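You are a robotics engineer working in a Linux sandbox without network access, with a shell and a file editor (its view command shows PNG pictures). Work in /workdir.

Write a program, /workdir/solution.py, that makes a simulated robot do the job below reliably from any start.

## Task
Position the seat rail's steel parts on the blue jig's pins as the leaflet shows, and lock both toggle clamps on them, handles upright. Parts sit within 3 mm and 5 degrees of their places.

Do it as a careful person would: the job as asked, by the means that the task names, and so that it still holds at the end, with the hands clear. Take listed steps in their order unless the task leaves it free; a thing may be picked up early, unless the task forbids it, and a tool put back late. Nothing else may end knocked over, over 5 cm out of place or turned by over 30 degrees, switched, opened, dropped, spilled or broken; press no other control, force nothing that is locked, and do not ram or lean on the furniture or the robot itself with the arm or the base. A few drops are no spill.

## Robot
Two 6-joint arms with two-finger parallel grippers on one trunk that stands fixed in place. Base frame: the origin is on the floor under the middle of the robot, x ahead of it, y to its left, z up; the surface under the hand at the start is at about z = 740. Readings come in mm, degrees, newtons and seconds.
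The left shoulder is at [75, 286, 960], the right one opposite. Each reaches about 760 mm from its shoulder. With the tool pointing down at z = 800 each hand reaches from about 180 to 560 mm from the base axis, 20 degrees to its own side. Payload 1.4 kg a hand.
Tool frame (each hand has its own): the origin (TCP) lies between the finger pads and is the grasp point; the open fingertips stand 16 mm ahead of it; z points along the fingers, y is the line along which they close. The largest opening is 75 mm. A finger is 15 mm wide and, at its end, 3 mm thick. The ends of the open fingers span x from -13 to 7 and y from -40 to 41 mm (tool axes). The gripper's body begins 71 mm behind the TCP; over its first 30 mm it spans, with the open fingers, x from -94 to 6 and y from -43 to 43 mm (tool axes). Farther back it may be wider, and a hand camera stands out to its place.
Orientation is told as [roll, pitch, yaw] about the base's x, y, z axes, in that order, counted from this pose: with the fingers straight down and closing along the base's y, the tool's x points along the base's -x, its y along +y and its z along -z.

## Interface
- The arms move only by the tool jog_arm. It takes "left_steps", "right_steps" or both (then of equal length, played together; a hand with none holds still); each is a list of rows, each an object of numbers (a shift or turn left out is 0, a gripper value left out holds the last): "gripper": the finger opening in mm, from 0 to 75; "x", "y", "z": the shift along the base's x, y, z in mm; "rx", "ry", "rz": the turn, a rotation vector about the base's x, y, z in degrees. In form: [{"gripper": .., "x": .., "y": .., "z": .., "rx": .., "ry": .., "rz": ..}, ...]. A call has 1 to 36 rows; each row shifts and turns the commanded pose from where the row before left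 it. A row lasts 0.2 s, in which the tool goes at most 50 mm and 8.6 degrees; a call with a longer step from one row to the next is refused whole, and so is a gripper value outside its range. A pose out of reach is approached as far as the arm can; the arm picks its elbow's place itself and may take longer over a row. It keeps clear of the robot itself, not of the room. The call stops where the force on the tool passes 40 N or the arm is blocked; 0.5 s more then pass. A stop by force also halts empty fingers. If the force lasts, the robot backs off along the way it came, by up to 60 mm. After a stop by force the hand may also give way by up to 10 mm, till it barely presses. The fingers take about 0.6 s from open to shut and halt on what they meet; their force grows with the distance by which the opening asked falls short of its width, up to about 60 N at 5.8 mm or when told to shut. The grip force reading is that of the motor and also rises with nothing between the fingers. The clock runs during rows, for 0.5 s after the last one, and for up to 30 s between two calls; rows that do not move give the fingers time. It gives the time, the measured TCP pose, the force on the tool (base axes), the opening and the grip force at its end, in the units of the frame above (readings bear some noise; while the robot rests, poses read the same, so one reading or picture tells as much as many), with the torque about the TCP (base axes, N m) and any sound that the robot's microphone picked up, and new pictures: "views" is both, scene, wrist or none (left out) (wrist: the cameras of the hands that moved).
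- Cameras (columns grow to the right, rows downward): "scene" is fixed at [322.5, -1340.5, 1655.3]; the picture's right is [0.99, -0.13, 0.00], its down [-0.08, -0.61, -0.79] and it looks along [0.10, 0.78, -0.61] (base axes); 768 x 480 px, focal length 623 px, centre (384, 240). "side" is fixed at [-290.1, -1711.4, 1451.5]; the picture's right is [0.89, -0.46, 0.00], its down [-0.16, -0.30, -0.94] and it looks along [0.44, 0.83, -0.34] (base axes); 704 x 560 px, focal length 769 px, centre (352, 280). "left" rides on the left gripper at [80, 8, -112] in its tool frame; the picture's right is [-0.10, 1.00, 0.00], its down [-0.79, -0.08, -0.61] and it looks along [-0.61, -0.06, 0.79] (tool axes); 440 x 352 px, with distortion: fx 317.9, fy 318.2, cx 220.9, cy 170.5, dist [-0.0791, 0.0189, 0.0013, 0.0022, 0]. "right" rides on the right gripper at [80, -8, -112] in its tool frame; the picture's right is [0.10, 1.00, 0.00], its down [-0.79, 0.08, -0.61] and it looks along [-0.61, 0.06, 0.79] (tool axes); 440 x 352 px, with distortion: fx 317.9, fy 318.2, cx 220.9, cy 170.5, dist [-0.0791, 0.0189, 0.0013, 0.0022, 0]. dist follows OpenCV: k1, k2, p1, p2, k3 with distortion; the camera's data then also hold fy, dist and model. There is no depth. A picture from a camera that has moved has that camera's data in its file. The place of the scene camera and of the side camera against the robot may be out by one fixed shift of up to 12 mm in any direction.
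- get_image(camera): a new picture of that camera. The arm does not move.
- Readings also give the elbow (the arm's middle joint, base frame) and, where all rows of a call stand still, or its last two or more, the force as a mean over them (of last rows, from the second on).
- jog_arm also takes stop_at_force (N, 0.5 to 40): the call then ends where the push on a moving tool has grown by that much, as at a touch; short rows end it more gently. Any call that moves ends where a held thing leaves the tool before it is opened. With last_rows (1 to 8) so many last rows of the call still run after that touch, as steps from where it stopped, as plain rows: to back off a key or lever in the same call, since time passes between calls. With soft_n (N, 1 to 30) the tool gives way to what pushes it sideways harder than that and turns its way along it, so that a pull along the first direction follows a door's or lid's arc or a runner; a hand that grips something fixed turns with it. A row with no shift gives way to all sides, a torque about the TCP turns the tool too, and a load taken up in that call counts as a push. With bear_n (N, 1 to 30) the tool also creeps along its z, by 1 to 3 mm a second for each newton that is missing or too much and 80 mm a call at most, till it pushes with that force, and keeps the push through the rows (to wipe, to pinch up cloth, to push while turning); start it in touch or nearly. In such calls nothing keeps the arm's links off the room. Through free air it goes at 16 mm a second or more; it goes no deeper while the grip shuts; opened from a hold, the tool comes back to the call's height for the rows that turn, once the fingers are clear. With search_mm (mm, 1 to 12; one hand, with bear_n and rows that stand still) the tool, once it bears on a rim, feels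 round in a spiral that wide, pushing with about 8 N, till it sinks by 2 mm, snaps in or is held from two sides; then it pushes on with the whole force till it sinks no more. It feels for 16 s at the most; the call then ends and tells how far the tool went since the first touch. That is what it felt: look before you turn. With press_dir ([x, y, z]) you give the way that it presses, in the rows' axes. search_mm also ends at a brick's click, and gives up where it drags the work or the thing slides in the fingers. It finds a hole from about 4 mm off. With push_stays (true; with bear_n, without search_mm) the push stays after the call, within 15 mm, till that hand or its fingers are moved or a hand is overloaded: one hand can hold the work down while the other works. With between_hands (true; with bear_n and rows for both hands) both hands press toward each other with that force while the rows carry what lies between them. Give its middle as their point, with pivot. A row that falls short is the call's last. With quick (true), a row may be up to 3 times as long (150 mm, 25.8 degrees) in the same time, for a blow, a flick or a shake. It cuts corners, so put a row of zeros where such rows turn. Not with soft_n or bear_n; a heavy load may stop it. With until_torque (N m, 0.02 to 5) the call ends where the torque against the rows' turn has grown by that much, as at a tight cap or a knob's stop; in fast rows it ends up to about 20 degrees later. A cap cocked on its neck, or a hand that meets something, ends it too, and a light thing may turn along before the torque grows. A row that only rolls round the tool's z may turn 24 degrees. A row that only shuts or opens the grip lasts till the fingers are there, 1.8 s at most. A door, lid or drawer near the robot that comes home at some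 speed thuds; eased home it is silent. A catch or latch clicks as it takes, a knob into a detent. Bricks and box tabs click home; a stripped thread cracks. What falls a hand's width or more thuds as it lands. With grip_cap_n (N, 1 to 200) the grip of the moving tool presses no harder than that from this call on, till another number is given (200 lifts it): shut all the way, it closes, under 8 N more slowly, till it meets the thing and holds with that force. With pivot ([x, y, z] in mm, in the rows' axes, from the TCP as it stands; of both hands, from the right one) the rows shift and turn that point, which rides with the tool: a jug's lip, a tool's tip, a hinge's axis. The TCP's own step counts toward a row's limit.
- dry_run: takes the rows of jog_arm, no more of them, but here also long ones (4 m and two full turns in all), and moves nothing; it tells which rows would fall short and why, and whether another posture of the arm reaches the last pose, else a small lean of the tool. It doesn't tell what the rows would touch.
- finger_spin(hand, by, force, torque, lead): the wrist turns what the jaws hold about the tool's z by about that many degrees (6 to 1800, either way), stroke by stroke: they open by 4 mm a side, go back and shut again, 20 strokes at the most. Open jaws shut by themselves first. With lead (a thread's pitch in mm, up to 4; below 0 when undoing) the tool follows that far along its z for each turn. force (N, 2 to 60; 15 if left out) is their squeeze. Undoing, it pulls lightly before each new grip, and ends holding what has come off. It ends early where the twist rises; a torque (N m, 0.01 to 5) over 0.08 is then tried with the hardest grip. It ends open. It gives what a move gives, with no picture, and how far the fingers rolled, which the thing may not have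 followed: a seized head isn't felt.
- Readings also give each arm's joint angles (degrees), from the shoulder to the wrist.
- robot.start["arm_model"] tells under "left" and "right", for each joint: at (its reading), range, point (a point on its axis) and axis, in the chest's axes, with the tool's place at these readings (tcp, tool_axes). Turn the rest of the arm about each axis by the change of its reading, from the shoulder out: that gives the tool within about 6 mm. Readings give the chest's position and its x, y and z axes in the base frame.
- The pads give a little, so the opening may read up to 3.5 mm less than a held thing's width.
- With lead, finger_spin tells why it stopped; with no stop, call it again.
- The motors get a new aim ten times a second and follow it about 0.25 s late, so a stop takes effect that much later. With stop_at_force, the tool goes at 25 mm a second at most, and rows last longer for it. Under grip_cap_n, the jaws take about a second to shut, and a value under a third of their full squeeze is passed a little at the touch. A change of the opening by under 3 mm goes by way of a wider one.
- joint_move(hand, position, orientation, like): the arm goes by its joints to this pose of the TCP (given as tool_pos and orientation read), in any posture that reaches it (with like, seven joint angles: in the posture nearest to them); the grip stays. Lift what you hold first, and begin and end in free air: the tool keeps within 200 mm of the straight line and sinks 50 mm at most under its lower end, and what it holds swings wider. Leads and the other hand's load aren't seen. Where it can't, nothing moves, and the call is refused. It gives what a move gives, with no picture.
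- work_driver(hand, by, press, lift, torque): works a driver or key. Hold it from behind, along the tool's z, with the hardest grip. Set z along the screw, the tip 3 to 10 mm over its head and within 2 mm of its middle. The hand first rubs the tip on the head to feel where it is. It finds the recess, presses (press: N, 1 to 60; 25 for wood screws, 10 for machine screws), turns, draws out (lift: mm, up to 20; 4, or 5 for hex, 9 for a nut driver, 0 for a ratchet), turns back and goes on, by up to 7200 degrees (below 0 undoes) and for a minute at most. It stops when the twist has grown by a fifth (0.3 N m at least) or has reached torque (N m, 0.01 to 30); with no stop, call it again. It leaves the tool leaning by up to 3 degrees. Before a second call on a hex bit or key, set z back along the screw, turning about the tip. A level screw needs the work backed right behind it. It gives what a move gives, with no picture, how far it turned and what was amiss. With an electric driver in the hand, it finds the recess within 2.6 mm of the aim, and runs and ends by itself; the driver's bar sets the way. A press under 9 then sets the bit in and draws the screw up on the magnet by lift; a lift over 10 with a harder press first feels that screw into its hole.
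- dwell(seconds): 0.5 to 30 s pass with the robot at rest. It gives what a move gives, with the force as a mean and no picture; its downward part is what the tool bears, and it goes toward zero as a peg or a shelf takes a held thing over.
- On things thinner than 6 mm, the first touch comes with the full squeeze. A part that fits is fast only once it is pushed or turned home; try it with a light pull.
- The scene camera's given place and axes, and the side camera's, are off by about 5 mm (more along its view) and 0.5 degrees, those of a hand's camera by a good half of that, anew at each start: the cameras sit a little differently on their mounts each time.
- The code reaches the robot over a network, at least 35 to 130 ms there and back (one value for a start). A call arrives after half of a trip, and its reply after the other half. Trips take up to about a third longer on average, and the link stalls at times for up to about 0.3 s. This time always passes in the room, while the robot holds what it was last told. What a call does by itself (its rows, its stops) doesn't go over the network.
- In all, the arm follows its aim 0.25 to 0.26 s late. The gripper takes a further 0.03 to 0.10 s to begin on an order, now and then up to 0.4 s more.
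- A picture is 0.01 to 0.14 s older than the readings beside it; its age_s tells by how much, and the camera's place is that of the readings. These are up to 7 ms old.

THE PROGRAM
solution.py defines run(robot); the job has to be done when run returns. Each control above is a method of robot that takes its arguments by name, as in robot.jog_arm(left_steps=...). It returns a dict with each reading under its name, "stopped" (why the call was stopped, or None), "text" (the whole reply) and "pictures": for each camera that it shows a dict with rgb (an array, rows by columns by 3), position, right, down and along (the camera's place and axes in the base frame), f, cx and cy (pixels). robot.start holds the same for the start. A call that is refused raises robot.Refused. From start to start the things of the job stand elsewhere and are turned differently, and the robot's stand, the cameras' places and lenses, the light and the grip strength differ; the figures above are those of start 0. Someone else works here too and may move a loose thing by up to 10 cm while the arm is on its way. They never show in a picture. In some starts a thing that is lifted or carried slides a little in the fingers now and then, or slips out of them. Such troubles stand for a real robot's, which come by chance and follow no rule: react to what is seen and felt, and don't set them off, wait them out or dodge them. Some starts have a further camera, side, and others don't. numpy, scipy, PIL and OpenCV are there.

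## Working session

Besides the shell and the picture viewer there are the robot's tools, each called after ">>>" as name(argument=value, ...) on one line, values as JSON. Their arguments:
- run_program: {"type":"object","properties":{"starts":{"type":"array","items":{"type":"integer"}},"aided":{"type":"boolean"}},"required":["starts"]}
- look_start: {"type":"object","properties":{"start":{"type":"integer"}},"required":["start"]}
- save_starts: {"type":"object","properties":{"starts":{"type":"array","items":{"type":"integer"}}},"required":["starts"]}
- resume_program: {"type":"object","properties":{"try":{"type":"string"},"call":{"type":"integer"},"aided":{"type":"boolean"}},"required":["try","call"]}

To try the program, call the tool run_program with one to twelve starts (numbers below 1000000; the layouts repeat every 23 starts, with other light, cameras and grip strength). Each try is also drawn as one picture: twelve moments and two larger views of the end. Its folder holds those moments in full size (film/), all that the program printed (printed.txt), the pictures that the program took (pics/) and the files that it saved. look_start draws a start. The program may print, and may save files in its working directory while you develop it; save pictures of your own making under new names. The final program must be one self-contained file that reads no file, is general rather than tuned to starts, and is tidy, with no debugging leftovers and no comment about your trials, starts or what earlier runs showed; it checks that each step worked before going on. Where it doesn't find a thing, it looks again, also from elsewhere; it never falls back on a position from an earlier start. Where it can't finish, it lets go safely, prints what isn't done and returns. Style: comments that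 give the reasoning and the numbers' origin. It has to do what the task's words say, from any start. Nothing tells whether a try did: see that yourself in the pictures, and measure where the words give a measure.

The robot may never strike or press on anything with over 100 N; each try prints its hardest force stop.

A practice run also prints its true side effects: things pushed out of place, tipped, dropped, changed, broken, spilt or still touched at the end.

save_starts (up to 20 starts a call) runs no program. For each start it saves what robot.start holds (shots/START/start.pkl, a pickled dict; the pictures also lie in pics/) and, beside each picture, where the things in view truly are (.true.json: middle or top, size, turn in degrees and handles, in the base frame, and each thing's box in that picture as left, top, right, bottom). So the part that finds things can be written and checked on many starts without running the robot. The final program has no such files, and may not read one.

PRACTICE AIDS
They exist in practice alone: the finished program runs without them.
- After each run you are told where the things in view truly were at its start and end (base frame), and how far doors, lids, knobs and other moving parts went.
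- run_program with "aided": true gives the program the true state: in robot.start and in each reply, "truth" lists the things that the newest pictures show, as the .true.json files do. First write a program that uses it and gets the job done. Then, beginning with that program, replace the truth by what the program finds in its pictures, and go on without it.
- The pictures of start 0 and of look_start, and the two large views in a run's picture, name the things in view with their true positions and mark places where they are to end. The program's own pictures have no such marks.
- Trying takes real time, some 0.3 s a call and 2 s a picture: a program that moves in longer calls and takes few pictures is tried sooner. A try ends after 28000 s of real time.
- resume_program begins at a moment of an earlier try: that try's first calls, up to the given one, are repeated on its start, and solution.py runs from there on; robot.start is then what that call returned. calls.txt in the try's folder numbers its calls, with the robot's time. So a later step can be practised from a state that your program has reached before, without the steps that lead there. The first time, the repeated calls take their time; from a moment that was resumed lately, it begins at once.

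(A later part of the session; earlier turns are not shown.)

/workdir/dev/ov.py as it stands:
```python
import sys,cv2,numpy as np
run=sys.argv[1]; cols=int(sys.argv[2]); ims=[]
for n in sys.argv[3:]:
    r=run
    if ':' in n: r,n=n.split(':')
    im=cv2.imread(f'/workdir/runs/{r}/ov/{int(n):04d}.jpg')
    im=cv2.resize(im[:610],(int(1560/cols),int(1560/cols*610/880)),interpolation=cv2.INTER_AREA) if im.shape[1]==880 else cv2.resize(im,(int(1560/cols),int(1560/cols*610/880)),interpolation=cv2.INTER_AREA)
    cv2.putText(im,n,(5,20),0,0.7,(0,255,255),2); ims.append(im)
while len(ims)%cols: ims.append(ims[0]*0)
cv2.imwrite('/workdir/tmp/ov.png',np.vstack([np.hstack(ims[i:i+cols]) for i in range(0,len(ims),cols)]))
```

>>> run_program(starts=[68,46,47,94,50,51,52,53,55,57,58,59], aided=true)

```text
start 68: the program ran to its end; ended at 887 s after 226 calls; force stops 0; side effects: none; picture: runs/037_start68/film.png
truly, at the start (base frame, mm): deep rail channel middle [362.0, 249.0, 753.0], turned 6.0 degrees; shallow closing panel middle [250.0, -347.0, 748.0], turned 119.0 degrees; dark bulkhead middle [240.0, -142.0, 751.0], turned 132.0 degrees; weld nut middle [179.0, 205.0, 745.0], turned -148.0 degrees; seat bracket middle [412.0, 383.0, 759.0], turned -26.0 degrees; dark bulkhead middle [188.0, -26.0, 751.0], turned -155.0 degrees; weld nut middle [423.0, -317.0, 745.0], turned 156.0 degrees; seat bracket middle [462.0, -405.0, 759.0], turned 65.0 degrees; belt bracket middle [258.0, 9.0, 757.0], turned 5.0 degrees; red toggle clamp arm middle [382.0, 109.0, 891.0], turned to 88.0 degrees (shut -3.0, open 91.0); red toggle clamp middle [382.0, 173.0, 851.0], turned to 88.0 degrees (shut 0.0, open 88.0); yellow toggle clamp arm middle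 [382.0, -209.0, 891.0], turned to 88.0 degrees (shut -3.0, open 91.0); yellow toggle clamp middle [382.0, -273.0, 851.0], turned to 88.0 degrees (shut 0.0, open 88.0); leaflet middle [664.0, -121.0, 873.0], turned -78.0 degrees
truly, at the end (base frame, mm): deep rail channel middle [382.0, -50.0, 787.0], turned -90.0 degrees; shallow closing panel middle [250.0, -347.0, 748.0], turned 119.0 degrees; dark bulkhead middle [148.0, -120.0, 751.0], turned 117.0 degrees; weld nut middle [179.0, 205.0, 745.0], turned -148.0 degrees; seat bracket middle [412.0, 383.0, 759.0], turned -26.0 degrees; dark bulkhead middle [382.0, -3.0, 787.0], turned 90.0 degrees; weld nut middle [423.0, -317.0, 745.0], turned 156.0 degrees; seat bracket middle [462.0, -405.0, 759.0], turned 65.0 degrees; belt bracket middle [258.0, 9.0, 757.0], turned 5.0 degrees; yellow toggle clamp middle [382.0, -273.0, 851.0], turned to 88.0 degrees (shut 0.0, open 88.0); yellow toggle clamp arm middle [382.0, -209.0, 891.0], turned to 88.0 degrees (shut -3.0, open 91.0); red toggle clamp middle [382.0, 173.0, 851.0], turned to 88.0 degrees (shut 0.0, open 88.0); red toggle clamp arm middle [382.0, 109.0, 891.0], turned to 88.0 degrees (shut -3.0, open 91.0)
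truly, parts that move: red toggle clamp arm turns from -3 (shut) to 91 (open) degrees: 88 at the start, 88 to 88 on the way, 88 at the end; red toggle clamp turns from 0 (shut) to 88 (open) degrees: 88 at the start, 88 to 88 on the way, 88 at the end; yellow toggle clamp arm turns from -3 (shut) to 91 (open) degrees: 88 at the start, 88 to 88 on the way, 88 at the end; yellow toggle clamp turns from 0 (shut) to 88 (open) degrees: 88 at the start, 88 to 88 on the way, 88 at the end
Trying again: the bulkhead isn't where it was
Trying again: the right arm didn't get where it was sent
Trying again: no way to move the bulkhead is within reach
Trying again: no way to move the bulkhead is within reach
Trying again: no way to move the bulkhead is within reach
Trying again: no way to move the bulkhead is within reach
Trying again: no way to move the bulkhead is within reach
Trying again: no way to move the bulkhead is within reach
Trying again: no way to move the bulkhead is within reach
Trying again: no way to move the bulkhead is within reach
Trying again: no way to move the bulkhead is within reach
Trying again: no way to move the bulkhead is within reach
Trying again: no way to move the bulkhead is within reach
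Trying again: no way to move the bulkhead is within reach
Traceback (most recent call last):
  File "solution.py", line 2102, in work2
    try: work()
         ~~~~^^
  File "solution.py", line 1975, in work
    self.insist(lambda: self.load(kind), lambda: not self.room.vacant(kind))
    ~~~~~~~~~~~^^^^^^^^^^^^^^^^^^^^^^^^^^^^^^^^^^^^^^^^^^^^^^^^^^^^^^^^^^^^^
  File "solution.py", line 1970, in insist
    raise TimeoutError("too many setbacks")
TimeoutError: too many setbacks

Giving up: too many setbacks
Not done: bulkhead not in place, nut not in place, nut not in place, panel not in place, seat bracket not in place, seat bracket not in place, belt bracket not in place, clamp not locked, clamp not locked
END calls 226 clock 887 cpu 620 real 2214

start 46: the program ran to its end; ended at 1325 s after 429 calls; force stops 0; side effects: none; picture: runs/037_start46/film.png
truly, at the start (base frame, mm): deep rail channel middle [574.0, 275.0, 753.0], turned -179.0 degrees; shallow closing panel middle [404.0, -606.0, 748.0], turned -94.0 degrees; dark bulkhead middle [405.0, -233.0, 751.0], turned 85.0 degrees; weld nut middle [371.0, -301.0, 745.0], turned 10.0 degrees; seat bracket middle [403.0, 105.0, 759.0], turned -98.0 degrees; dark bulkhead middle [394.0, -48.0, 751.0], turned -98.0 degrees; weld nut middle [347.0, -174.0, 745.0], turned 47.0 degrees; seat bracket middle [546.0, -476.0, 759.0], turned -147.0 degrees; belt bracket middle [393.0, -375.0, 757.0], turned -152.0 degrees; yellow toggle clamp arm middle [532.0, -359.0, 891.0], turned to 88.0 degrees (shut -3.0, open 91.0); red toggle clamp arm middle [532.0, -41.0, 891.0], turned to 88.0 degrees (shut -3.0, open 91.0); red toggle clamp middle [532.0, 23.0, 851.0], turned to 88.0 degrees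 (shut 0.0, open 88.0); yellow toggle clamp middle [532.0, -423.0, 851.0], turned to 88.0 degrees (shut 0.0, open 88.0)
truly, at the end (base frame, mm): deep rail channel middle [532.0, -200.0, 787.0], turned -90.0 degrees; shallow closing panel middle [532.0, -200.0, 808.0], turned -90.0 degrees; dark bulkhead middle [532.0, -152.0, 787.0], turned 88.0 degrees; weld nut middle [532.0, -155.0, 782.0], turned 30.0 degrees; seat bracket middle [532.0, -294.0, 824.0], turned -90.0 degrees; dark bulkhead middle [532.0, -247.0, 787.0], turned -90.0 degrees; weld nut middle [532.0, -245.0, 782.0], turned 26.0 degrees; seat bracket middle [532.0, -106.0, 824.0], turned 90.0 degrees; belt bracket middle [532.0, -200.0, 822.0], turned -91.0 degrees; yellow toggle clamp middle [532.0, -364.0, 906.0], turned to -0.0 degrees (shut 0.0, open 88.0); yellow toggle clamp arm middle [532.0, -322.0, 843.0], turned to -0.6 degrees (shut -3.0, open 91.0)
truly, parts that move: yellow toggle clamp arm turns from -3 (shut) to 91 (open) degrees: 88 at the start, -0.6 to 88 on the way, -0.6 at the end; red toggle clamp arm turns from -3 (shut) to 91 (open) degrees: 88 at the start, -0.6 to 88 on the way, -0.6 at the end; red toggle clamp turns from 0 (shut) to 88 (open) degrees: 88 at the start, -0 to 88 on the way, -0 at the end; yellow toggle clamp turns from 0 (shut) to 88 (open) degrees: 88 at the start, -0 to 88 on the way, -0 at the end
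Trying again: the channel isn't where it was
Trying again: the channel isn't where it was
All parts are on their pins and both clamps are locked.
END calls 429 clock 1325 cpu 241 real 2094

start 47: the program ran to its end; ended at 1283 s after 434 calls; force stops 0; side effects: none; picture: runs/037_start47/film.png
truly, at the start (base frame, mm): deep rail channel middle [372.0, 55.0, 753.0], turned -88.0 degrees; shallow closing panel middle [421.0, -528.0, 748.0], turned 110.0 degrees; dark bulkhead middle [343.0, -129.0, 751.0], turned -156.0 degrees; weld nut middle [307.0, -249.0, 745.0], turned -14.0 degrees; seat bracket middle [553.0, 186.0, 759.0], turned -123.0 degrees; dark bulkhead middle [466.0, 59.0, 751.0], turned -3.0 degrees; weld nut middle [296.0, -38.0, 745.0], turned -124.0 degrees; seat bracket middle [617.0, -505.0, 759.0], turned -88.0 degrees; belt bracket middle [417.0, -219.0, 757.0], turned -48.0 degrees; red toggle clamp arm middle [532.0, -40.0, 891.0], turned to 88.0 degrees (shut -3.0, open 91.0); yellow toggle clamp arm middle [532.0, -359.0, 891.0], turned to 88.0 degrees (shut -3.0, open 91.0); red toggle clamp middle [532.0, 24.0, 851.0], turned to 88.0 degrees (shut 0.0, open 88.0); yellow toggle clamp middle [532.0, -423.0, 851.0], turned to 88.0 degrees (shut 0.0, open 88.0)
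truly, at the end (base frame, mm): deep rail channel middle [532.0, -200.0, 787.0], turned 90.0 degrees; shallow closing panel middle [532.0, -200.0, 808.0], turned 90.0 degrees; dark bulkhead middle [532.0, -152.0, 787.0], turned 89.0 degrees; weld nut middle [532.0, -245.0, 782.0], turned -30.0 degrees; seat bracket middle [532.0, -106.0, 824.0], turned 90.0 degrees; dark bulkhead middle [532.0, -247.0, 787.0], turned -91.0 degrees; weld nut middle [532.0, -155.0, 782.0], turned 150.0 degrees; seat bracket middle [532.0, -294.0, 824.0], turned -90.0 degrees; belt bracket middle [532.0, -200.0, 822.0], turned -90.0 degrees; yellow toggle clamp middle [532.0, -364.0, 906.0], turned to -0.0 degrees (shut 0.0, open 88.0); yellow toggle clamp arm middle [532.0, -322.0, 843.0], turned to -0.6 degrees (shut -3.0, open 91.0)
truly, parts that move: red toggle clamp arm turns from -3 (shut) to 91 (open) degrees: 88 at the start, -0.6 to 88 on the way, -0.6 at the end; yellow toggle clamp arm turns from -3 (shut) to 91 (open) degrees: 88 at the start, -0.6 to 88 on the way, -0.6 at the end; red toggle clamp turns from 0 (shut) to 88 (open) degrees: 88 at the start, -0 to 88 on the way, -0 at the end; yellow toggle clamp turns from 0 (shut) to 88 (open) degrees: 88 at the start, -0 to 88 on the way, -0 at the end
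Trying again: the panel isn't seen in the fingers
Trying again: the panel isn't seen in the fingers
Trying again: the panel isn't seen in the fingers
All parts are on their pins and both clamps are locked.
END calls 434 clock 1283 cpu 217 real 2024

start 94: the program ran to its end; ended at 1117 s after 370 calls; force stops 0; side effects: none; picture: runs/037_start94/film.png
truly, at the start (base frame, mm): deep rail channel middle [290.0, 80.0, 753.0], turned 88.0 degrees; shallow closing panel middle [349.0, -655.0, 748.0], turned 72.0 degrees; dark bulkhead middle [251.0, -299.0, 751.0], turned 103.0 degrees; weld nut middle [237.0, -179.0, 745.0], turned 101.0 degrees; seat bracket middle [590.0, 73.0, 759.0], turned 156.0 degrees; dark bulkhead middle [297.0, -145.0, 751.0], turned -110.0 degrees; weld nut middle [525.0, -211.0, 745.0], turned -125.0 degrees; seat bracket middle [525.0, -530.0, 759.0], turned -110.0 degrees; belt bracket middle [280.0, -416.0, 757.0], turned 150.0 degrees; yellow toggle clamp arm middle [432.0, -409.0, 891.0], turned to 88.0 degrees (shut -3.0, open 91.0); yellow toggle clamp middle [432.0, -473.0, 851.0], turned to 88.0 degrees (shut 0.0, open 88.0); red toggle clamp arm middle [432.0, -90.0, 891.0], turned to 88.0 degrees (shut -3.0, open 91.0); red toggle clamp middle [432.0, -27.0, 851.0], turned to 88.0 degrees (shut 0.0, open 88.0)
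truly, at the end (base frame, mm): deep rail channel middle [432.0, -250.0, 787.0], turned 90.0 degrees; shallow closing panel middle [432.0, -250.0, 808.0], turned 90.0 degrees; dark bulkhead middle [432.0, -203.0, 787.0], turned 89.0 degrees; weld nut middle [432.0, -205.0, 782.0], turned 29.0 degrees; seat bracket middle [432.0, -156.0, 824.0], turned 91.0 degrees; dark bulkhead middle [432.0, -297.0, 787.0], turned -91.0 degrees; weld nut middle [432.0, -295.0, 782.0], turned -89.0 degrees; seat bracket middle [432.0, -344.0, 824.0], turned -90.0 degrees; belt bracket middle [432.0, -250.0, 822.0], turned -90.0 degrees; yellow toggle clamp middle [432.0, -414.0, 906.0], turned to -0.0 degrees (shut 0.0, open 88.0); yellow toggle clamp arm middle [432.0, -372.0, 843.0], turned to -0.6 degrees (shut -3.0, open 91.0); red toggle clamp arm middle [432.0, -128.0, 843.0], turned to -0.6 degrees (shut -3.0, open 91.0); red toggle clamp middle [432.0, -86.0, 906.0], turned to -0.0 degrees (shut 0.0, open 88.0)
truly, parts that move: yellow toggle clamp arm turns from -3 (shut) to 91 (open) degrees: 88 at the start, -0.6 to 88 on the way, -0.6 at the end; yellow toggle clamp turns from 0 (shut) to 88 (open) degrees: 88 at the start, -0 to 88 on the way, -0 at the end; red toggle clamp arm turns from -3 (shut) to 91 (open) degrees: 88 at the start, -0.6 to 88 on the way, -0.6 at the end; red toggle clamp turns from 0 (shut) to 88 (open) degrees: 88 at the start, -0 to 88 on the way, -0 at the end
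All parts are on their pins and both clamps are locked.
END calls 370 clock 1117 cpu 186 real 1688

start 50: the program ran to its end; ended at 1315 s after 424 calls; force stops 0; side effects: none; picture: runs/037_start50/film.png
truly, at the start (base frame, mm): deep rail channel middle [414.0, 259.0, 753.0], turned 82.0 degrees; shallow closing panel middle [329.0, -451.0, 748.0], turned 119.0 degrees; dark bulkhead middle [364.0, -19.0, 751.0], turned 75.0 degrees; weld nut middle [302.0, 117.0, 745.0], turned 140.0 degrees; seat bracket middle [655.0, 41.0, 759.0], turned 155.0 degrees; dark bulkhead middle [291.0, -31.0, 751.0], turned 108.0 degrees; weld nut middle [573.0, -258.0, 745.0], turned 71.0 degrees; seat bracket middle [511.0, -487.0, 759.0], turned 146.0 degrees; belt bracket middle [345.0, -133.0, 757.0], turned 114.0 degrees; red toggle clamp arm middle [482.0, -40.0, 891.0], turned to 88.0 degrees (shut -3.0, open 91.0); red toggle clamp middle [482.0, 23.0, 851.0], turned to 88.0 degrees (shut 0.0, open 88.0); yellow toggle clamp arm middle [482.0, -359.0, 891.0], turned to 88.0 degrees (shut -3.0, open 91.0); yellow toggle clamp middle [482.0, -423.0, 851.0], turned to 88.0 degrees (shut 0.0, open 88.0)
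truly, at the end (base frame, mm): deep rail channel middle [482.0, -200.0, 787.0], turned 90.0 degrees; shallow closing panel middle [482.0, -200.0, 808.0], turned 90.0 degrees; dark bulkhead middle [482.0, -152.0, 787.0], turned 89.0 degrees; weld nut middle [482.0, -155.0, 782.0], turned 90.0 degrees; seat bracket middle [482.0, -294.0, 824.0], turned -90.0 degrees; dark bulkhead middle [482.0, -247.0, 787.0], turned -91.0 degrees; seat bracket middle [482.0, -106.0, 824.0], turned 91.0 degrees; belt bracket middle [482.0, -200.0, 822.0], turned 90.0 degrees; yellow toggle clamp middle [482.0, -364.0, 906.0], turned to -0.0 degrees (shut 0.0, open 88.0); yellow toggle clamp arm middle [482.0, -322.0, 843.0], turned to -0.6 degrees (shut -3.0, open 91.0); red toggle clamp arm middle [482.0, -78.0, 843.0], turned to -0.6 degrees (shut -3.0, open 91.0)
truly, parts that move: red toggle clamp arm turns from -3 (shut) to 91 (open) degrees: 88 at the start, -0.6 to 88 on the way, -0.6 at the end; red toggle clamp turns from 0 (shut) to 88 (open) degrees: 88 at the start, -0 to 88 on the way, -0 at the end; yellow toggle clamp arm turns from -3 (shut) to 91 (open) degrees: 88 at the start, -0.6 to 88 on the way, -0.6 at the end; yellow toggle clamp turns from 0 (shut) to 88 (open) degrees: 88 at the start, -0 to 88 on the way, -0 at the end
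All parts are on their pins and both clamps are locked.
END calls 424 clock 1314 cpu 208 real 1972

start 51: the program ran to its end; ended at 1505 s after 469 calls; force stops 0; side effects: none; picture: runs/037_start51/film.png
truly, at the start (base frame, mm): deep rail channel middle [398.0, 582.0, 753.0], turned 6.0 degrees; shallow closing panel middle [291.0, -204.0, 748.0], turned -116.0 degrees; dark bulkhead middle [328.0, 136.0, 751.0], turned 10.0 degrees; weld nut middle [233.0, 115.0, 745.0], turned 160.0 degrees; seat bracket middle [490.0, 464.0, 759.0], turned 99.0 degrees; dark bulkhead middle [286.0, 380.0, 751.0], turned 143.0 degrees; seat bracket middle [490.0, -194.0, 759.0], turned -56.0 degrees; belt bracket middle [262.0, 262.0, 757.0], turned -95.0 degrees; red toggle clamp arm middle [432.0, 359.0, 891.0], turned to 88.0 degrees (shut -3.0, open 91.0); red toggle clamp middle [432.0, 423.0, 851.0], turned to 88.0 degrees (shut 0.0, open 88.0); yellow toggle clamp middle [432.0, -23.0, 851.0], turned to 88.0 degrees (shut 0.0, open 88.0); yellow toggle clamp arm middle [432.0, 41.0, 891.0], turned to 88.0 degrees (shut -3.0, open 91.0)
truly, at the end (base frame, mm): deep rail channel middle [432.0, 200.0, 787.0], turned -90.0 degrees; shallow closing panel middle [432.0, 200.0, 808.0], turned -90.0 degrees; dark bulkhead middle [432.0, 248.0, 787.0], turned 90.0 degrees; seat bracket middle [432.0, 294.0, 824.0], turned 90.0 degrees; dark bulkhead middle [432.0, 153.0, 787.0], turned -91.0 degrees; seat bracket middle [432.0, 106.0, 824.0], turned -90.0 degrees; belt bracket middle [432.0, 200.0, 822.0], turned -90.0 degrees; red toggle clamp middle [432.0, 364.0, 906.0], turned to -0.0 degrees (shut 0.0, open 88.0); red toggle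 clamp arm middle [432.0, 322.0, 843.0], turned to -0.6 degrees (shut -3.0, open 91.0); yellow toggle clamp arm middle [432.0, 78.0, 843.0], turned to -0.6 degrees (shut -3.0, open 91.0); yellow toggle clamp middle [432.0, 36.0, 906.0], turned to -0.0 degrees (shut 0.0, open 88.0)
truly, parts that move: red toggle clamp arm turns from -3 (shut) to 91 (open) degrees: 88 at the start, -0.6 to 88 on the way, -0.6 at the end; red toggle clamp turns from 0 (shut) to 88 (open) degrees: 88 at the start, -0 to 88 on the way, -0 at the end; yellow toggle clamp turns from 0 (shut) to 88 (open) degrees: 88 at the start, -0 to 88 on the way, -0 at the end; yellow toggle clamp arm turns from -3 (shut) to 91 (open) degrees: 88 at the start, -0.6 to 88 on the way, -0.6 at the end
All parts are on their pins and both clamps are locked.
END calls 469 clock 1505 cpu 242 real 2195

start 52: the program ran to its end; ended at 1358 s after 456 calls; force stops 0; side effects: none; picture: runs/037_start52/film.png
truly, at the start (base frame, mm): deep rail channel middle [399.0, 86.0, 753.0], turned -91.0 degrees; shallow closing panel middle [346.0, -444.0, 748.0], turned -89.0 degrees; dark bulkhead middle [362.0, -112.0, 751.0], turned -170.0 degrees; weld nut middle [306.0, 43.0, 745.0], turned -162.0 degrees; seat bracket middle [509.0, 185.0, 759.0], turned 102.0 degrees; dark bulkhead middle [316.0, -220.0, 751.0], turned 69.0 degrees; weld nut middle [279.0, -77.0, 745.0], turned -121.0 degrees; seat bracket middle [469.0, -424.0, 759.0], turned -105.0 degrees; belt bracket middle [560.0, -461.0, 757.0], turned 99.0 degrees; yellow toggle clamp arm middle [532.0, -309.0, 891.0], turned to 88.0 degrees (shut -3.0, open 91.0); yellow toggle clamp middle [532.0, -373.0, 851.0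], turned to 88.0 degrees (shut 0.0, open 88.0); red toggle clamp arm middle [532.0, 9.0, 891.0], turned to 88.0 degrees (shut -3.0, open 91.0); red toggle clamp middle [532.0, 73.0, 851.0], turned to 88.0 degrees (shut 0.0, open 88.0)
truly, at the end (base frame, mm): deep rail channel middle [532.0, -150.0, 787.0], turned -90.0 degrees; shallow closing panel middle [391.0, -100.0, 748.0], turned -106.0 degrees; dark bulkhead middle [532.0, -103.0, 787.0], turned 88.0 degrees; weld nut middle [532.0, -105.0, 782.0], turned 88.0 degrees; seat bracket middle [509.0, 185.0, 759.0], turned 102.0 degrees; dark bulkhead middle [532.0, -198.0, 787.0], turned -90.0 degrees; weld nut middle [532.0, -195.0, 782.0], turned -151.0 degrees; seat bracket middle [469.0, -424.0, 759.0], turned -105.0 degrees; belt bracket middle [560.0, -461.0, 757.0], turned 99.0 degrees; yellow toggle clamp arm middle [532.0, -309.0, 891.0], turned to 88.0 degrees (shut -3.0, open 91.0); yellow toggle clamp middle [532.0, -373.0, 851.0], turned to 88.0 degrees (shut 0.0, open 88.0)
truly, parts that move: yellow toggle clamp arm turns from -3 (shut) to 91 (open) degrees: 88 at the start, 88 to 88 on the way, 88 at the end; yellow toggle clamp turns from 0 (shut) to 88 (open) degrees: 88 at the start, 88 to 88 on the way, 88 at the end; red toggle clamp arm turns from -3 (shut) to 91 (open) degrees: 88 at the start, 88 to 88 on the way, 88 at the end; red toggle clamp turns from 0 (shut) to 88 (open) degrees: 88 at the start, 88 to 88 on the way, 88 at the end
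Trying again: the panel isn't seen in the fingers
Trying again: the panel isn't seen in the fingers
Trying again: the panel isn't seen in the fingers
Trying again: the panel isn't seen in the fingers
Trying again: the panel isn't seen in the fingers
Trying again: the panel isn't seen in the fingers
Trying again: the panel isn't seen in the fingers
Trying again: the panel isn't seen in the fingers
Traceback (most recent call last):
  File "solution.py", line 2102, in work2
    try: work()
         ~~~~^^
  File "solution.py", line 1975, in work
    self.insist(lambda: self.load(kind), lambda: not self.room.vacant(kind))
    ~~~~~~~~~~~^^^^^^^^^^^^^^^^^^^^^^^^^^^^^^^^^^^^^^^^^^^^^^^^^^^^^^^^^^^^^
  File "solution.py", line 1970, in insist
    raise TimeoutError("too many setbacks")
TimeoutError: too many setbacks

Giving up: too many setbacks
Not done: panel not in place, seat bracket not in place, seat bracket not in place, belt bracket not in place, clamp not locked, clamp not locked
END calls 456 clock 1358 cpu 302 real 2195

start 53: the program ran to its end; ended at 1212 s after 395 calls; force stops 0; side effects: none; picture: runs/037_start53/film.png
truly, at the start (base frame, mm): deep rail channel middle [338.0, 121.0, 753.0], turned 91.0 degrees; shallow closing panel middle [354.0, -472.0, 748.0], turned -96.0 degrees; dark bulkhead middle [399.0, -106.0, 751.0], turned -39.0 degrees; weld nut middle [677.0, -421.0, 745.0], turned -1.0 degrees; seat bracket middle [457.0, 56.0, 759.0], turned 4.0 degrees; dark bulkhead middle [472.0, 147.0, 751.0], turned -52.0 degrees; weld nut middle [441.0, -348.0, 745.0], turned -113.0 degrees; seat bracket middle [638.0, -484.0, 759.0], turned 82.0 degrees; belt bracket middle [390.0, -214.0, 757.0], turned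 -153.0 degrees; yellow toggle clamp arm middle [532.0, -359.0, 891.0], turned to 88.0 degrees (shut -3.0, open 91.0); red toggle clamp arm middle [532.0, -41.0, 891.0], turned to 88.0 degrees (shut -3.0, open 91.0); red toggle clamp middle [532.0, 23.0, 851.0], turned to 88.0 degrees (shut 0.0, open 88.0); yellow toggle clamp middle [532.0, -423.0, 851.0], turned to 88.0 degrees (shut 0.0, open 88.0)
truly, at the end (base frame, mm): deep rail channel middle [532.0, -200.0, 787.0], turned 90.0 degrees; shallow closing panel middle [532.0, -200.0, 808.0], turned -90.0 degrees; dark bulkhead middle [532.0, -248.0, 787.0], turned -88.0 degrees; weld nut middle [532.0, -155.0, 782.0], turned -92.0 degrees; seat bracket middle [532.0, -294.0, 824.0], turned -90.0 degrees; dark bulkhead middle [532.0, -153.0, 787.0], turned 88.0 degrees; weld nut middle [532.0, -245.0, 782.0], turned -89.0 degrees; seat bracket middle [532.0, -106.0, 824.0], turned 90.0 degrees; belt bracket middle [532.0, -200.0, 822.0], turned -90.0 degrees; yellow toggle clamp middle [532.0, -364.0, 906.0], turned to -0.0 degrees (shut 0.0, open 88.0); yellow toggle clamp arm middle [532.0, -322.0, 843.0], turned to -0.6 degrees (shut -3.0, open 91.0)
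truly, parts that move: yellow toggle clamp arm turns from -3 (shut) to 91 (open) degrees: 88 at the start, -0.6 to 88 on the way, -0.6 at the end; red toggle clamp arm turns from -3 (shut) to 91 (open) degrees: 88 at the start, -0.6 to 88 on the way, -0.6 at the end; red toggle clamp turns from 0 (shut) to 88 (open) degrees: 88 at the start, -0 to 88 on the way, -0 at the end; yellow toggle clamp turns from 0 (shut) to 88 (open) degrees: 88 at the start, -0 to 88 on the way, -0 at the end
All parts are on their pins and both clamps are locked.
END calls 395 clock 1212 cpu 211 real 1892

start 55: the program ran to its end; ended at 1251 s after 404 calls; force stops 0; side effects: none; picture: runs/037_start55/film.png
truly, at the start (base frame, mm): deep rail channel middle [293.0, 68.0, 753.0], turned -88.0 degrees; shallow closing panel middle [296.0, -435.0, 748.0], turned -92.0 degrees; dark bulkhead middle [357.0, -163.0, 751.0], turned -155.0 degrees; weld nut middle [546.0, 53.0, 745.0], turned 45.0 degrees; seat bracket middle [615.0, 235.0, 759.0], turned -75.0 degrees; dark bulkhead middle [391.0, 53.0, 751.0], turned 84.0 degrees; weld nut middle [398.0, -264.0, 745.0], turned -62.0 degrees; seat bracket middle [545.0, -533.0, 759.0], turned 106.0 degrees; belt bracket middle [414.0, -463.0, 757.0], turned -152.0 degrees; yellow toggle clamp arm middle [482.0, -359.0, 891.0], turned to 88.0 degrees (shut -3.0, open 91.0); yellow toggle clamp middle [482.0, -423.0, 851.0], turned to 88.0 degrees (shut 0.0, open 88.0); red toggle clamp arm middle [482.0, -41.0, 891.0], turned to 88.0 degrees (shut -3.0, open 91.0); red toggle clamp middle [482.0, 23.0, 851.0], turned to 88.0 degrees (shut 0.0, open 88.0); leaflet middle [702.0, -333.0, 873.0], turned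 -92.0 degrees
truly, at the end (base frame, mm): deep rail channel middle [482.0, -200.0, 787.0], turned -90.0 degrees; shallow closing panel middle [482.0, -200.0, 808.0], turned -90.0 degrees; dark bulkhead middle [482.0, -247.0, 787.0], turned -90.0 degrees; seat bracket middle [482.0, -294.0, 824.0], turned -90.0 degrees; dark bulkhead middle [482.0, -153.0, 787.0], turned 88.0 degrees; weld nut middle [482.0, -245.0, 782.0], turned 89.0 degrees; seat bracket middle [482.0, -106.0, 824.0], turned 90.0 degrees; belt bracket middle [482.0, -200.0, 822.0], turned -90.0 degrees; yellow toggle clamp middle [482.0, -364.0, 906.0], turned to -0.0 degrees (shut 0.0, open 88.0); yellow toggle clamp arm middle [482.0, -322.0, 843.0], turned to -0.6 degrees (shut -3.0, open 91.0); red toggle clamp arm middle [482.0, -78.0, 843.0], turned to -0.6 degrees (shut -3.0, open 91.0); red toggle clamp middle [482.0, -36.0, 906.0], turned to -0.0 degrees (shut 0.0, open 88.0)
truly, parts that move: yellow toggle clamp arm turns from -3 (shut) to 91 (open) degrees: 88 at the start, -0.6 to 88 on the way, -0.6 at the end; yellow toggle clamp turns from 0 (shut) to 88 (open) degrees: 88 at the start, -0 to 88 on the way, -0 at the end; red toggle clamp arm turns from -3 (shut) to 91 (open) degrees: 88 at the start, -0.6 to 88 on the way, -0.6 at the end; red toggle clamp turns from 0 (shut) to 88 (open) degrees: 88 at the start, -0 to 88 on the way, -0 at the end
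Trying again: the nut wasn't gripped well
Trying again: the nut isn't where it was
Trying again: stopped in row 19 (left hand): the held thing left the tool; the commanded pose is now the measured one
All parts are on their pins and both clamps are locked.
END calls 404 clock 1251 cpu 227 real 1915

start 57: the program ran to its end; ended at 1302 s after 413 calls; force stops 0; side effects: none; picture: runs/037_start57/film.png
truly, at the start (base frame, mm): deep rail channel middle [380.0, 66.0, 753.0], turned 95.0 degrees; shallow closing panel middle [425.0, -539.0, 748.0], turned 99.0 degrees; dark bulkhead middle [496.0, 72.0, 751.0], turned -108.0 degrees; weld nut middle [570.0, 47.0, 745.0], turned 77.0 degrees; seat bracket middle [541.0, 162.0, 759.0], turned -140.0 degrees; dark bulkhead middle [336.0, -165.0, 751.0], turned 26.0 degrees; weld nut middle [417.0, -177.0, 745.0], turned 81.0 degrees; seat bracket middle [545.0, -551.0, 759.0], turned -57.0 degrees; belt bracket middle [413.0, -251.0, 757.0], turned 41.0 degrees; red toggle clamp arm middle [532.0, -40.0, 891.0], turned to 88.0 degrees (shut -3.0, open 91.0); red toggle clamp middle [532.0, 24.0, 851.0], turned to 88.0 degrees (shut 0.0, open 88.0); yellow toggle clamp arm middle [532.0, -359.0, 891.0], turned to 88.0 degrees (shut -3.0, open 91.0); yellow toggle clamp middle [532.0, -423.0, 851.0], turned to 88.0 degrees (shut 0.0, open 88.0); leaflet middle [716.0, -150.0, 873.0], turned -88.0 degrees
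truly, at the end (base frame, mm): deep rail channel middle [532.0, -200.0, 787.0], turned -90.0 degrees; shallow closing panel middle [532.0, -200.0, 808.0], turned 90.0 degrees; dark bulkhead middle [532.0, -152.0, 787.0], turned 89.0 degrees; weld nut middle [532.0, -155.0, 782.0], turned 90.0 degrees; seat bracket middle [532.0, -106.0, 824.0], turned 90.0 degrees; dark bulkhead middle [532.0, -247.0, 787.0], turned -90.0 degrees; weld nut middle [532.0, -245.0, 782.0], turned 90.0 degrees; seat bracket middle [532.0, -294.0, 824.0], turned -90.0 degrees; belt bracket middle [532.0, -200.0, 822.0], turned 90.0 degrees; yellow toggle clamp middle [532.0, -364.0, 906.0], turned to -0.0 degrees (shut 0.0, open 88.0); yellow toggle clamp arm middle [532.0, -322.0, 843.0], turned to -0.6 degrees (shut -3.0, open 91.0)
truly, parts that move: red toggle clamp arm turns from -3 (shut) to 91 (open) degrees: 88 at the start, -0.6 to 88 on the way, -0.6 at the end; red toggle clamp turns from 0 (shut) to 88 (open) degrees: 88 at the start, -0 to 88 on the way, -0 at the end; yellow toggle clamp arm turns from -3 (shut) to 91 (open) degrees: 88 at the start, -0.6 to 88 on the way, -0.6 at the end; yellow toggle clamp turns from 0 (shut) to 88 (open) degrees: 88 at the start, -0 to 88 on the way, -0 at the end
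All parts are on their pins and both clamps are locked.
END calls 413 clock 1302 cpu 217 real 1991

start 58: the program ran to its end; ended at 1509 s after 475 calls; force stops 0; side effects: none; picture: runs/037_start58/film.png
truly, at the start (base frame, mm): deep rail channel middle [382.0, 136.0, 753.0], turned -88.0 degrees; shallow closing panel middle [334.0, -278.0, 748.0], turned -91.0 degrees; dark bulkhead middle [493.0, 156.0, 751.0], turned 123.0 degrees; weld nut middle [299.0, 1.0, 745.0], turned 116.0 degrees; seat bracket middle [518.0, 229.0, 759.0], turned 1.0 degrees; dark bulkhead middle [614.0, 175.0, 751.0], turned 31.0 degrees; weld nut middle [284.0, 125.0, 745.0], turned -115.0 degrees; seat bracket middle [491.0, -346.0, 759.0], turned -179.0 degrees; belt bracket middle [640.0, -368.0, 757.0], turned -3.0 degrees; red toggle clamp middle [532.0, 123.0, 851.0], turned to 88.0 degrees (shut 0.0, open 88.0); red toggle clamp arm middle [532.0, 59.0, 891.0], turned to 88.0 degrees (shut -3.0, open 91.0); yellow toggle clamp arm middle [532.0, -259.0, 891.0], turned to 88.0 degrees (shut -3.0, open 91.0); yellow toggle clamp middle [532.0, -323.0, 851.0], turned to 88.0 degrees (shut 0.0, open 88.0)
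truly, at the end (base frame, mm): deep rail channel middle [532.0, -100.0, 787.0], turned 90.0 degrees; shallow closing panel middle [532.0, -100.0, 808.0], turned -90.0 degrees; dark bulkhead middle [532.0, -148.0, 787.0], turned -90.0 degrees; weld nut middle [532.0, -55.0, 782.0], turned 29.0 degrees; seat bracket middle [532.0, -6.0, 824.0], turned 90.0 degrees; dark bulkhead middle [532.0, -53.0, 787.0], turned 89.0 degrees; weld nut middle [532.0, -145.0, 782.0], turned -30.0 degrees; seat bracket middle [532.0, -194.0, 824.0], turned -90.0 degrees; belt bracket middle [532.0, -100.0, 822.0], turned 90.0 degrees; yellow toggle clamp middle [532.0, -264.0, 906.0], turned to -0.0 degrees (shut 0.0, open 88.0); yellow toggle clamp arm middle [532.0, -222.0, 843.0], turned to -0.6 degrees (shut -3.0, open 91.0)
truly, parts that move: red toggle clamp turns from 0 (shut) to 88 (open) degrees: 88 at the start, -0 to 88 on the way, -0 at the end; red toggle clamp arm turns from -3 (shut) to 91 (open) degrees: 88 at the start, -0.6 to 88 on the way, -0.6 at the end; yellow toggle clamp arm turns from -3 (shut) to 91 (open) degrees: 88 at the start, -0.6 to 88 on the way, -0.6 at the end; yellow toggle clamp turns from 0 (shut) to 88 (open) degrees: 88 at the start, -0 to 88 on the way, -0 at the end
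Trying again: the nut sits in the fingers otherwise than planned
All parts are on their pins and both clamps are locked.
END calls 475 clock 1509 cpu 274 real 2269

start 59: the program ran to its end; ended at 1356 s after 436 calls; force stops 0; side effects: none; picture: runs/037_start59/film.png
truly, at the start (base frame, mm): deep rail channel middle [347.0, 99.0, 753.0], turned 81.0 degrees; shallow closing panel middle [328.0, -381.0, 748.0], turned -95.0 degrees; dark bulkhead middle [342.0, -183.0, 751.0], turned -26.0 degrees; weld nut middle [525.0, -385.0, 745.0], turned -72.0 degrees; seat bracket middle [517.0, 216.0, 759.0], turned 145.0 degrees; dark bulkhead middle [359.0, -101.0, 751.0], turned -114.0 degrees; weld nut middle [238.0, -359.0, 745.0], turned -167.0 degrees; seat bracket middle [589.0, -480.0, 759.0], turned 15.0 degrees; belt bracket middle [259.0, -145.0, 757.0], turned 53.0 degrees; yellow toggle clamp arm middle [482.0, -309.0, 891.0], turned to 88.0 degrees (shut -3.0, open 91.0); red toggle clamp arm middle [482.0, 9.0, 891.0], turned to 88.0 degrees (shut -3.0, open 91.0); red toggle clamp middle [482.0, 73.0, 851.0], turned to 88.0 degrees (shut 0.0, open 88.0); yellow toggle clamp middle [482.0, -373.0, 851.0], turned to 88.0 degrees (shut 0.0, open 88.0); leaflet middle [702.0, -171.0, 873.0], turned -87.0 degrees
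truly, at the end (base frame, mm): deep rail channel middle [482.0, -150.0, 787.0], turned 90.0 degrees; shallow closing panel middle [482.0, -150.0, 808.0], turned -90.0 degrees; dark bulkhead middle [482.0, -102.0, 787.0], turned 91.0 degrees; weld nut middle [482.0, -105.0, 782.0], turned -89.0 degrees; seat bracket middle [482.0, -244.0, 824.0], turned -90.0 degrees; dark bulkhead middle [482.0, -198.0, 787.0], turned -90.0 degrees; weld nut middle [482.0, -195.0, 782.0], turned -89.0 degrees; seat bracket middle [482.0, -56.0, 824.0], turned 90.0 degrees; belt bracket middle [482.0, -150.0, 822.0], turned -90.0 degrees; yellow toggle clamp middle [482.0, -314.0, 906.0], turned to -0.0 degrees (shut 0.0, open 88.0); yellow toggle clamp arm middle [482.0, -272.0, 843.0], turned to -0.6 degrees (shut -3.0, open 91.0)
truly, parts that move: yellow toggle clamp arm turns from -3 (shut) to 91 (open) degrees: 88 at the start, -0.6 to 88 on the way, -0.6 at the end; red toggle clamp arm turns from -3 (shut) to 91 (open) degrees: 88 at the start, -0.6 to 88 on the way, -0.6 at the end; red toggle clamp turns from 0 (shut) to 88 (open) degrees: 88 at the start, -0 to 88 on the way, -0 at the end; yellow toggle clamp turns from 0 (shut) to 88 (open) degrees: 88 at the start, -0 to 88 on the way, -0 at the end
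Trying again: the bulkhead isn't where it was
Trying again: the left arm won't come to rest at its aim
All parts are on their pins and both clamps are locked.
END calls 436 clock 1356 cpu 251 real 2154
```

```bash
cd /workdir; n=$(grep -m1 "pick panel" runs/037_start52/dev.txt | sed -E 's/^\[ *([0-9]+).*/\1/'); W=200 dev/lg 037_start52 $n $((n+70)); echo; n=$(grep -m1 "pick panel" runs/037_start47/dev.txt | sed -E 's/^\[ *([0-9]+).*/\1/'); W=200 dev/lg 037_start47 $n $((n+60))
```

```text
[195] look right: jig q0.68 sh0.3 s0; nut q0.60 sh0.8 s0 e[-0.5 -2.2 -0.4] 1d tilt0/0
[195] seated True nut [0 0 0 0 0 0.]
[195] next_move [344.3 -445.5 740.1] -> 1.1 panel right grip(w71 pitch12) jig[0 0 59.8]@0
[195] pick panel right grip(w71 pitch12)
[197] look right: jig q0.64 sh0.2 s1; panel q0.66 sh1.0 s1 e[-1.7 -1.5 -0.2] -0d tilt0/0
[199] look right: jig q0.73 sh0.0 s0
[208] grip 0 cap 200 -> 70.6 52.1N
[210] look right: jig q0.73 sh0.0 s1; panel* q0.46 sh0.7 s1 e[-2.8 -1.3 0.7] 0d tilt1/0
[210] put panel right jig[0 0 59.8]@0
[213] look right: jig q0.83 sh0.0 s4; panel NOFIT
[214] look right: jig q0.58 sh0.0 s0; panel NOFIT
[215] look right: jig q0.58 sh0.0 s1; panel NOFIT
[215] put SETBACK the panel isn't seen in the fingers
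[215] back_off
[216] look right: jig q0.67 sh0.0 s1; panel NOFIT
[217] look right: jig q0.53 sh0.0 s0; panel NOFIT
[218] look right: jig q0.69 sh0.0 s1; panel NOFIT
[218] put panel right table[390.1 -163.8 740 ]@10
[220] look right: jig q0.66 sh0.2 s2; panel* q0.46 sh0.7 s1 e[-0.5 -1.5 0.9] 0d tilt0/0
[225] press tol 1.0 miss [1.6 0.9]
[226] grip 75 cap 200 -> 75.0 0.1N
[229] look right: jig q0.68 sh0.4 s1; panel q0.66 sh1.0 s1 e[-0.9 -1.2 -0.3] -1d tilt0/0
[229] next_move [391.1 -163.2 740 ] -> 1.1 panel right grip(w71 pitch12) jig[0 0 59.8]@0
[229] pick panel right grip(w71 pitch12)
[231] look right: jig q0.68 sh0.3 s2; panel q0.66 sh1.0 s1 e[-0.8 -1.4 -0.4] -1d tilt0/0
[233] look right: jig q0.69 sh0.3 s1
[240] grip 0 cap 200 -> 70.0 52.1N
[242] look right: jig q0.67 sh0.2 s3; panel NOFIT
[243] look right: jig q0.66 sh0.2 s0; panel* q0.47 sh0.7 s1 e[-1 -2.3 1 ] -1d tilt1/0
[243] put panel right jig[0 0 59.8]@0
[245] look right: panel NOFIT
[246] look right: panel NOFIT
[247] look right: jig q0.62 sh0.0 s0; panel NOFIT
[247] put SETBACK the panel isn't seen in the fingers
[247] back_off
[248] look right: jig q0.65 sh0.0 s0; panel NOFIT
[249] look right: jig q0.68 sh0.0 s0; panel NOFIT
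[250] look right: jig q0.59 sh0.0 s0; panel NOFIT
[250] put panel right table[390.1 -163.8 740 ]@10
[252] look right: jig q0.67 sh0.2 s1; panel* q0.46 sh0.7 s1 e[-1.2 -1.9 1.3] -1d tilt0/1
[259] press tol 1.0 miss [2 0.9]
[260] grip 75 cap 200 -> 75.0 0.2N
[263] look right: jig q0.66 sh0.4 s1; panel q0.66 sh1.0 s1 e[-1.3 -2.3 -0.3] -1d tilt0/0
[263] next_move [391.7 -163.3 740 ] -> 1.1 panel right grip(w71 pitch12) jig[0 0 59.8]@0
[263] pick panel right grip(w71 pitch12)
[265] look right: jig q0.67 sh0.3 s1; panel q0.66 sh1.0 s1 e[-1.2 -2.3 -0.3] -1d tilt0/0

[193] look right: jig q0.67 sh0.3 s1; nut q0.67 sh0.8 s1D e[-6.5 3.2 0.7] 1d tilt1/0
[193] seated True nut [0 0 0 -0 -0 -0.]
[193] next_move [416 -525.9 740.1] -> 1.1 panel right grip(w71 pitch12) jig[0 0 59.8]@180
[193] pick panel right grip(w71 pitch12)
[195] look right: jig q0.63 sh0.2 s1; panel q0.66 sh1.0 s3 e[-4.9 2 -0.2] 0d tilt0/0
[197] look right: jig q0.60 sh0.1 s1
[207] grip 0 cap 200 -> 69.9 49.4N
[209] look right: jig q0.65 sh0.1 s0; panel* q0.46 sh0.7 s0 e[-4.1 1.8 0.4] 1d tilt1/0
[209] put panel right jig[0 0 59.8]@180
[212] look right: panel NOFIT
[213] look right: panel* q0.45 sh0.7 s0D e[-5.8 2.6 -0.1] 1d tilt1/1
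[217] look right: panel NOFIT
[218] look right: jig q0.93 sh0.0 s7; panel NOFIT
[219] look right: jig q0.94 sh0.0 s6; panel NOFIT
[219] put SETBACK the panel isn't seen in the fingers
[219] back_off
[223] look right: jig q0.63 sh0.0 s1; panel* q0.47 sh0.7 s1 e[-6 3.3 -0.5] 0d tilt0/0
[223] put panel right jig[0 0 59.8]@180
[225] look right: jig q0.69 sh0.0 s0; panel* q0.48 sh0.7 s2 e[-6.5 2.8 -0.4] 0d tilt0/0
[229] look right: jig q0.96 sh0.0 s7; panel NOFIT
[230] look right: jig q0.95 sh0.0 s3; panel NOFIT
[231] look right: jig q0.95 sh0.0 s2; panel NOFIT
[231] put SETBACK the panel isn't seen in the fingers
[231] back_off
[235] look right: jig q0.71 sh0.0 s1; panel* q0.48 sh0.7 s0 e[-6.5 3.6 0 ] 0d tilt0/1
[235] put panel right jig[0 0 59.8]@180
[237] look right: jig q0.64 sh0.0 s1; panel* q0.48 sh0.7 s1 e[-6.3 3.6 -0 ] 0d tilt0/1
[241] look right: panel NOFIT
[242] look right: jig q0.94 sh0.0 s13; panel NOFIT
[243] look right: jig q0.96 sh0.0 s4; panel NOFIT
[243] put SETBACK the panel isn't seen in the fingers
[243] back_off
[247] look right: jig q0.65 sh0.0 s0; panel* q0.48 sh0.7 s0 e[-6.3 2.7 0.2] 0d tilt0/0
[247] put panel right jig[0 0 59.8]@180
[249] look right: jig q0.66 sh0.0 s1; panel* q0.48 sh0.7 s0 e[-6.4 2.7 0.4] 0d tilt0/0
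[253] look right: jig q0.97 sh0.0 s3; panel NOFIT
```

```bash
cd /workdir && python3 dev/ov.py 037_start52 2 210 213 220 245; grep -h "panel\*" runs/03[457]_*/dev.txt | sed -E 's/.*panel\* q([0-9.]+).*/\1/' | sort | uniq -c | tr '\n' ' '
```

```text
      5 0.45       9 0.46       4 0.47       7 0.48       4 0.49       2 0.50       2 0.51       3 0.52       4 0.53       2 0.54       2 0.55       3 0.56       8 0.57       2 0.58       4 0.60       5 0.61       5 0.62       3 0.63       1 0.64       2 0.65 
```

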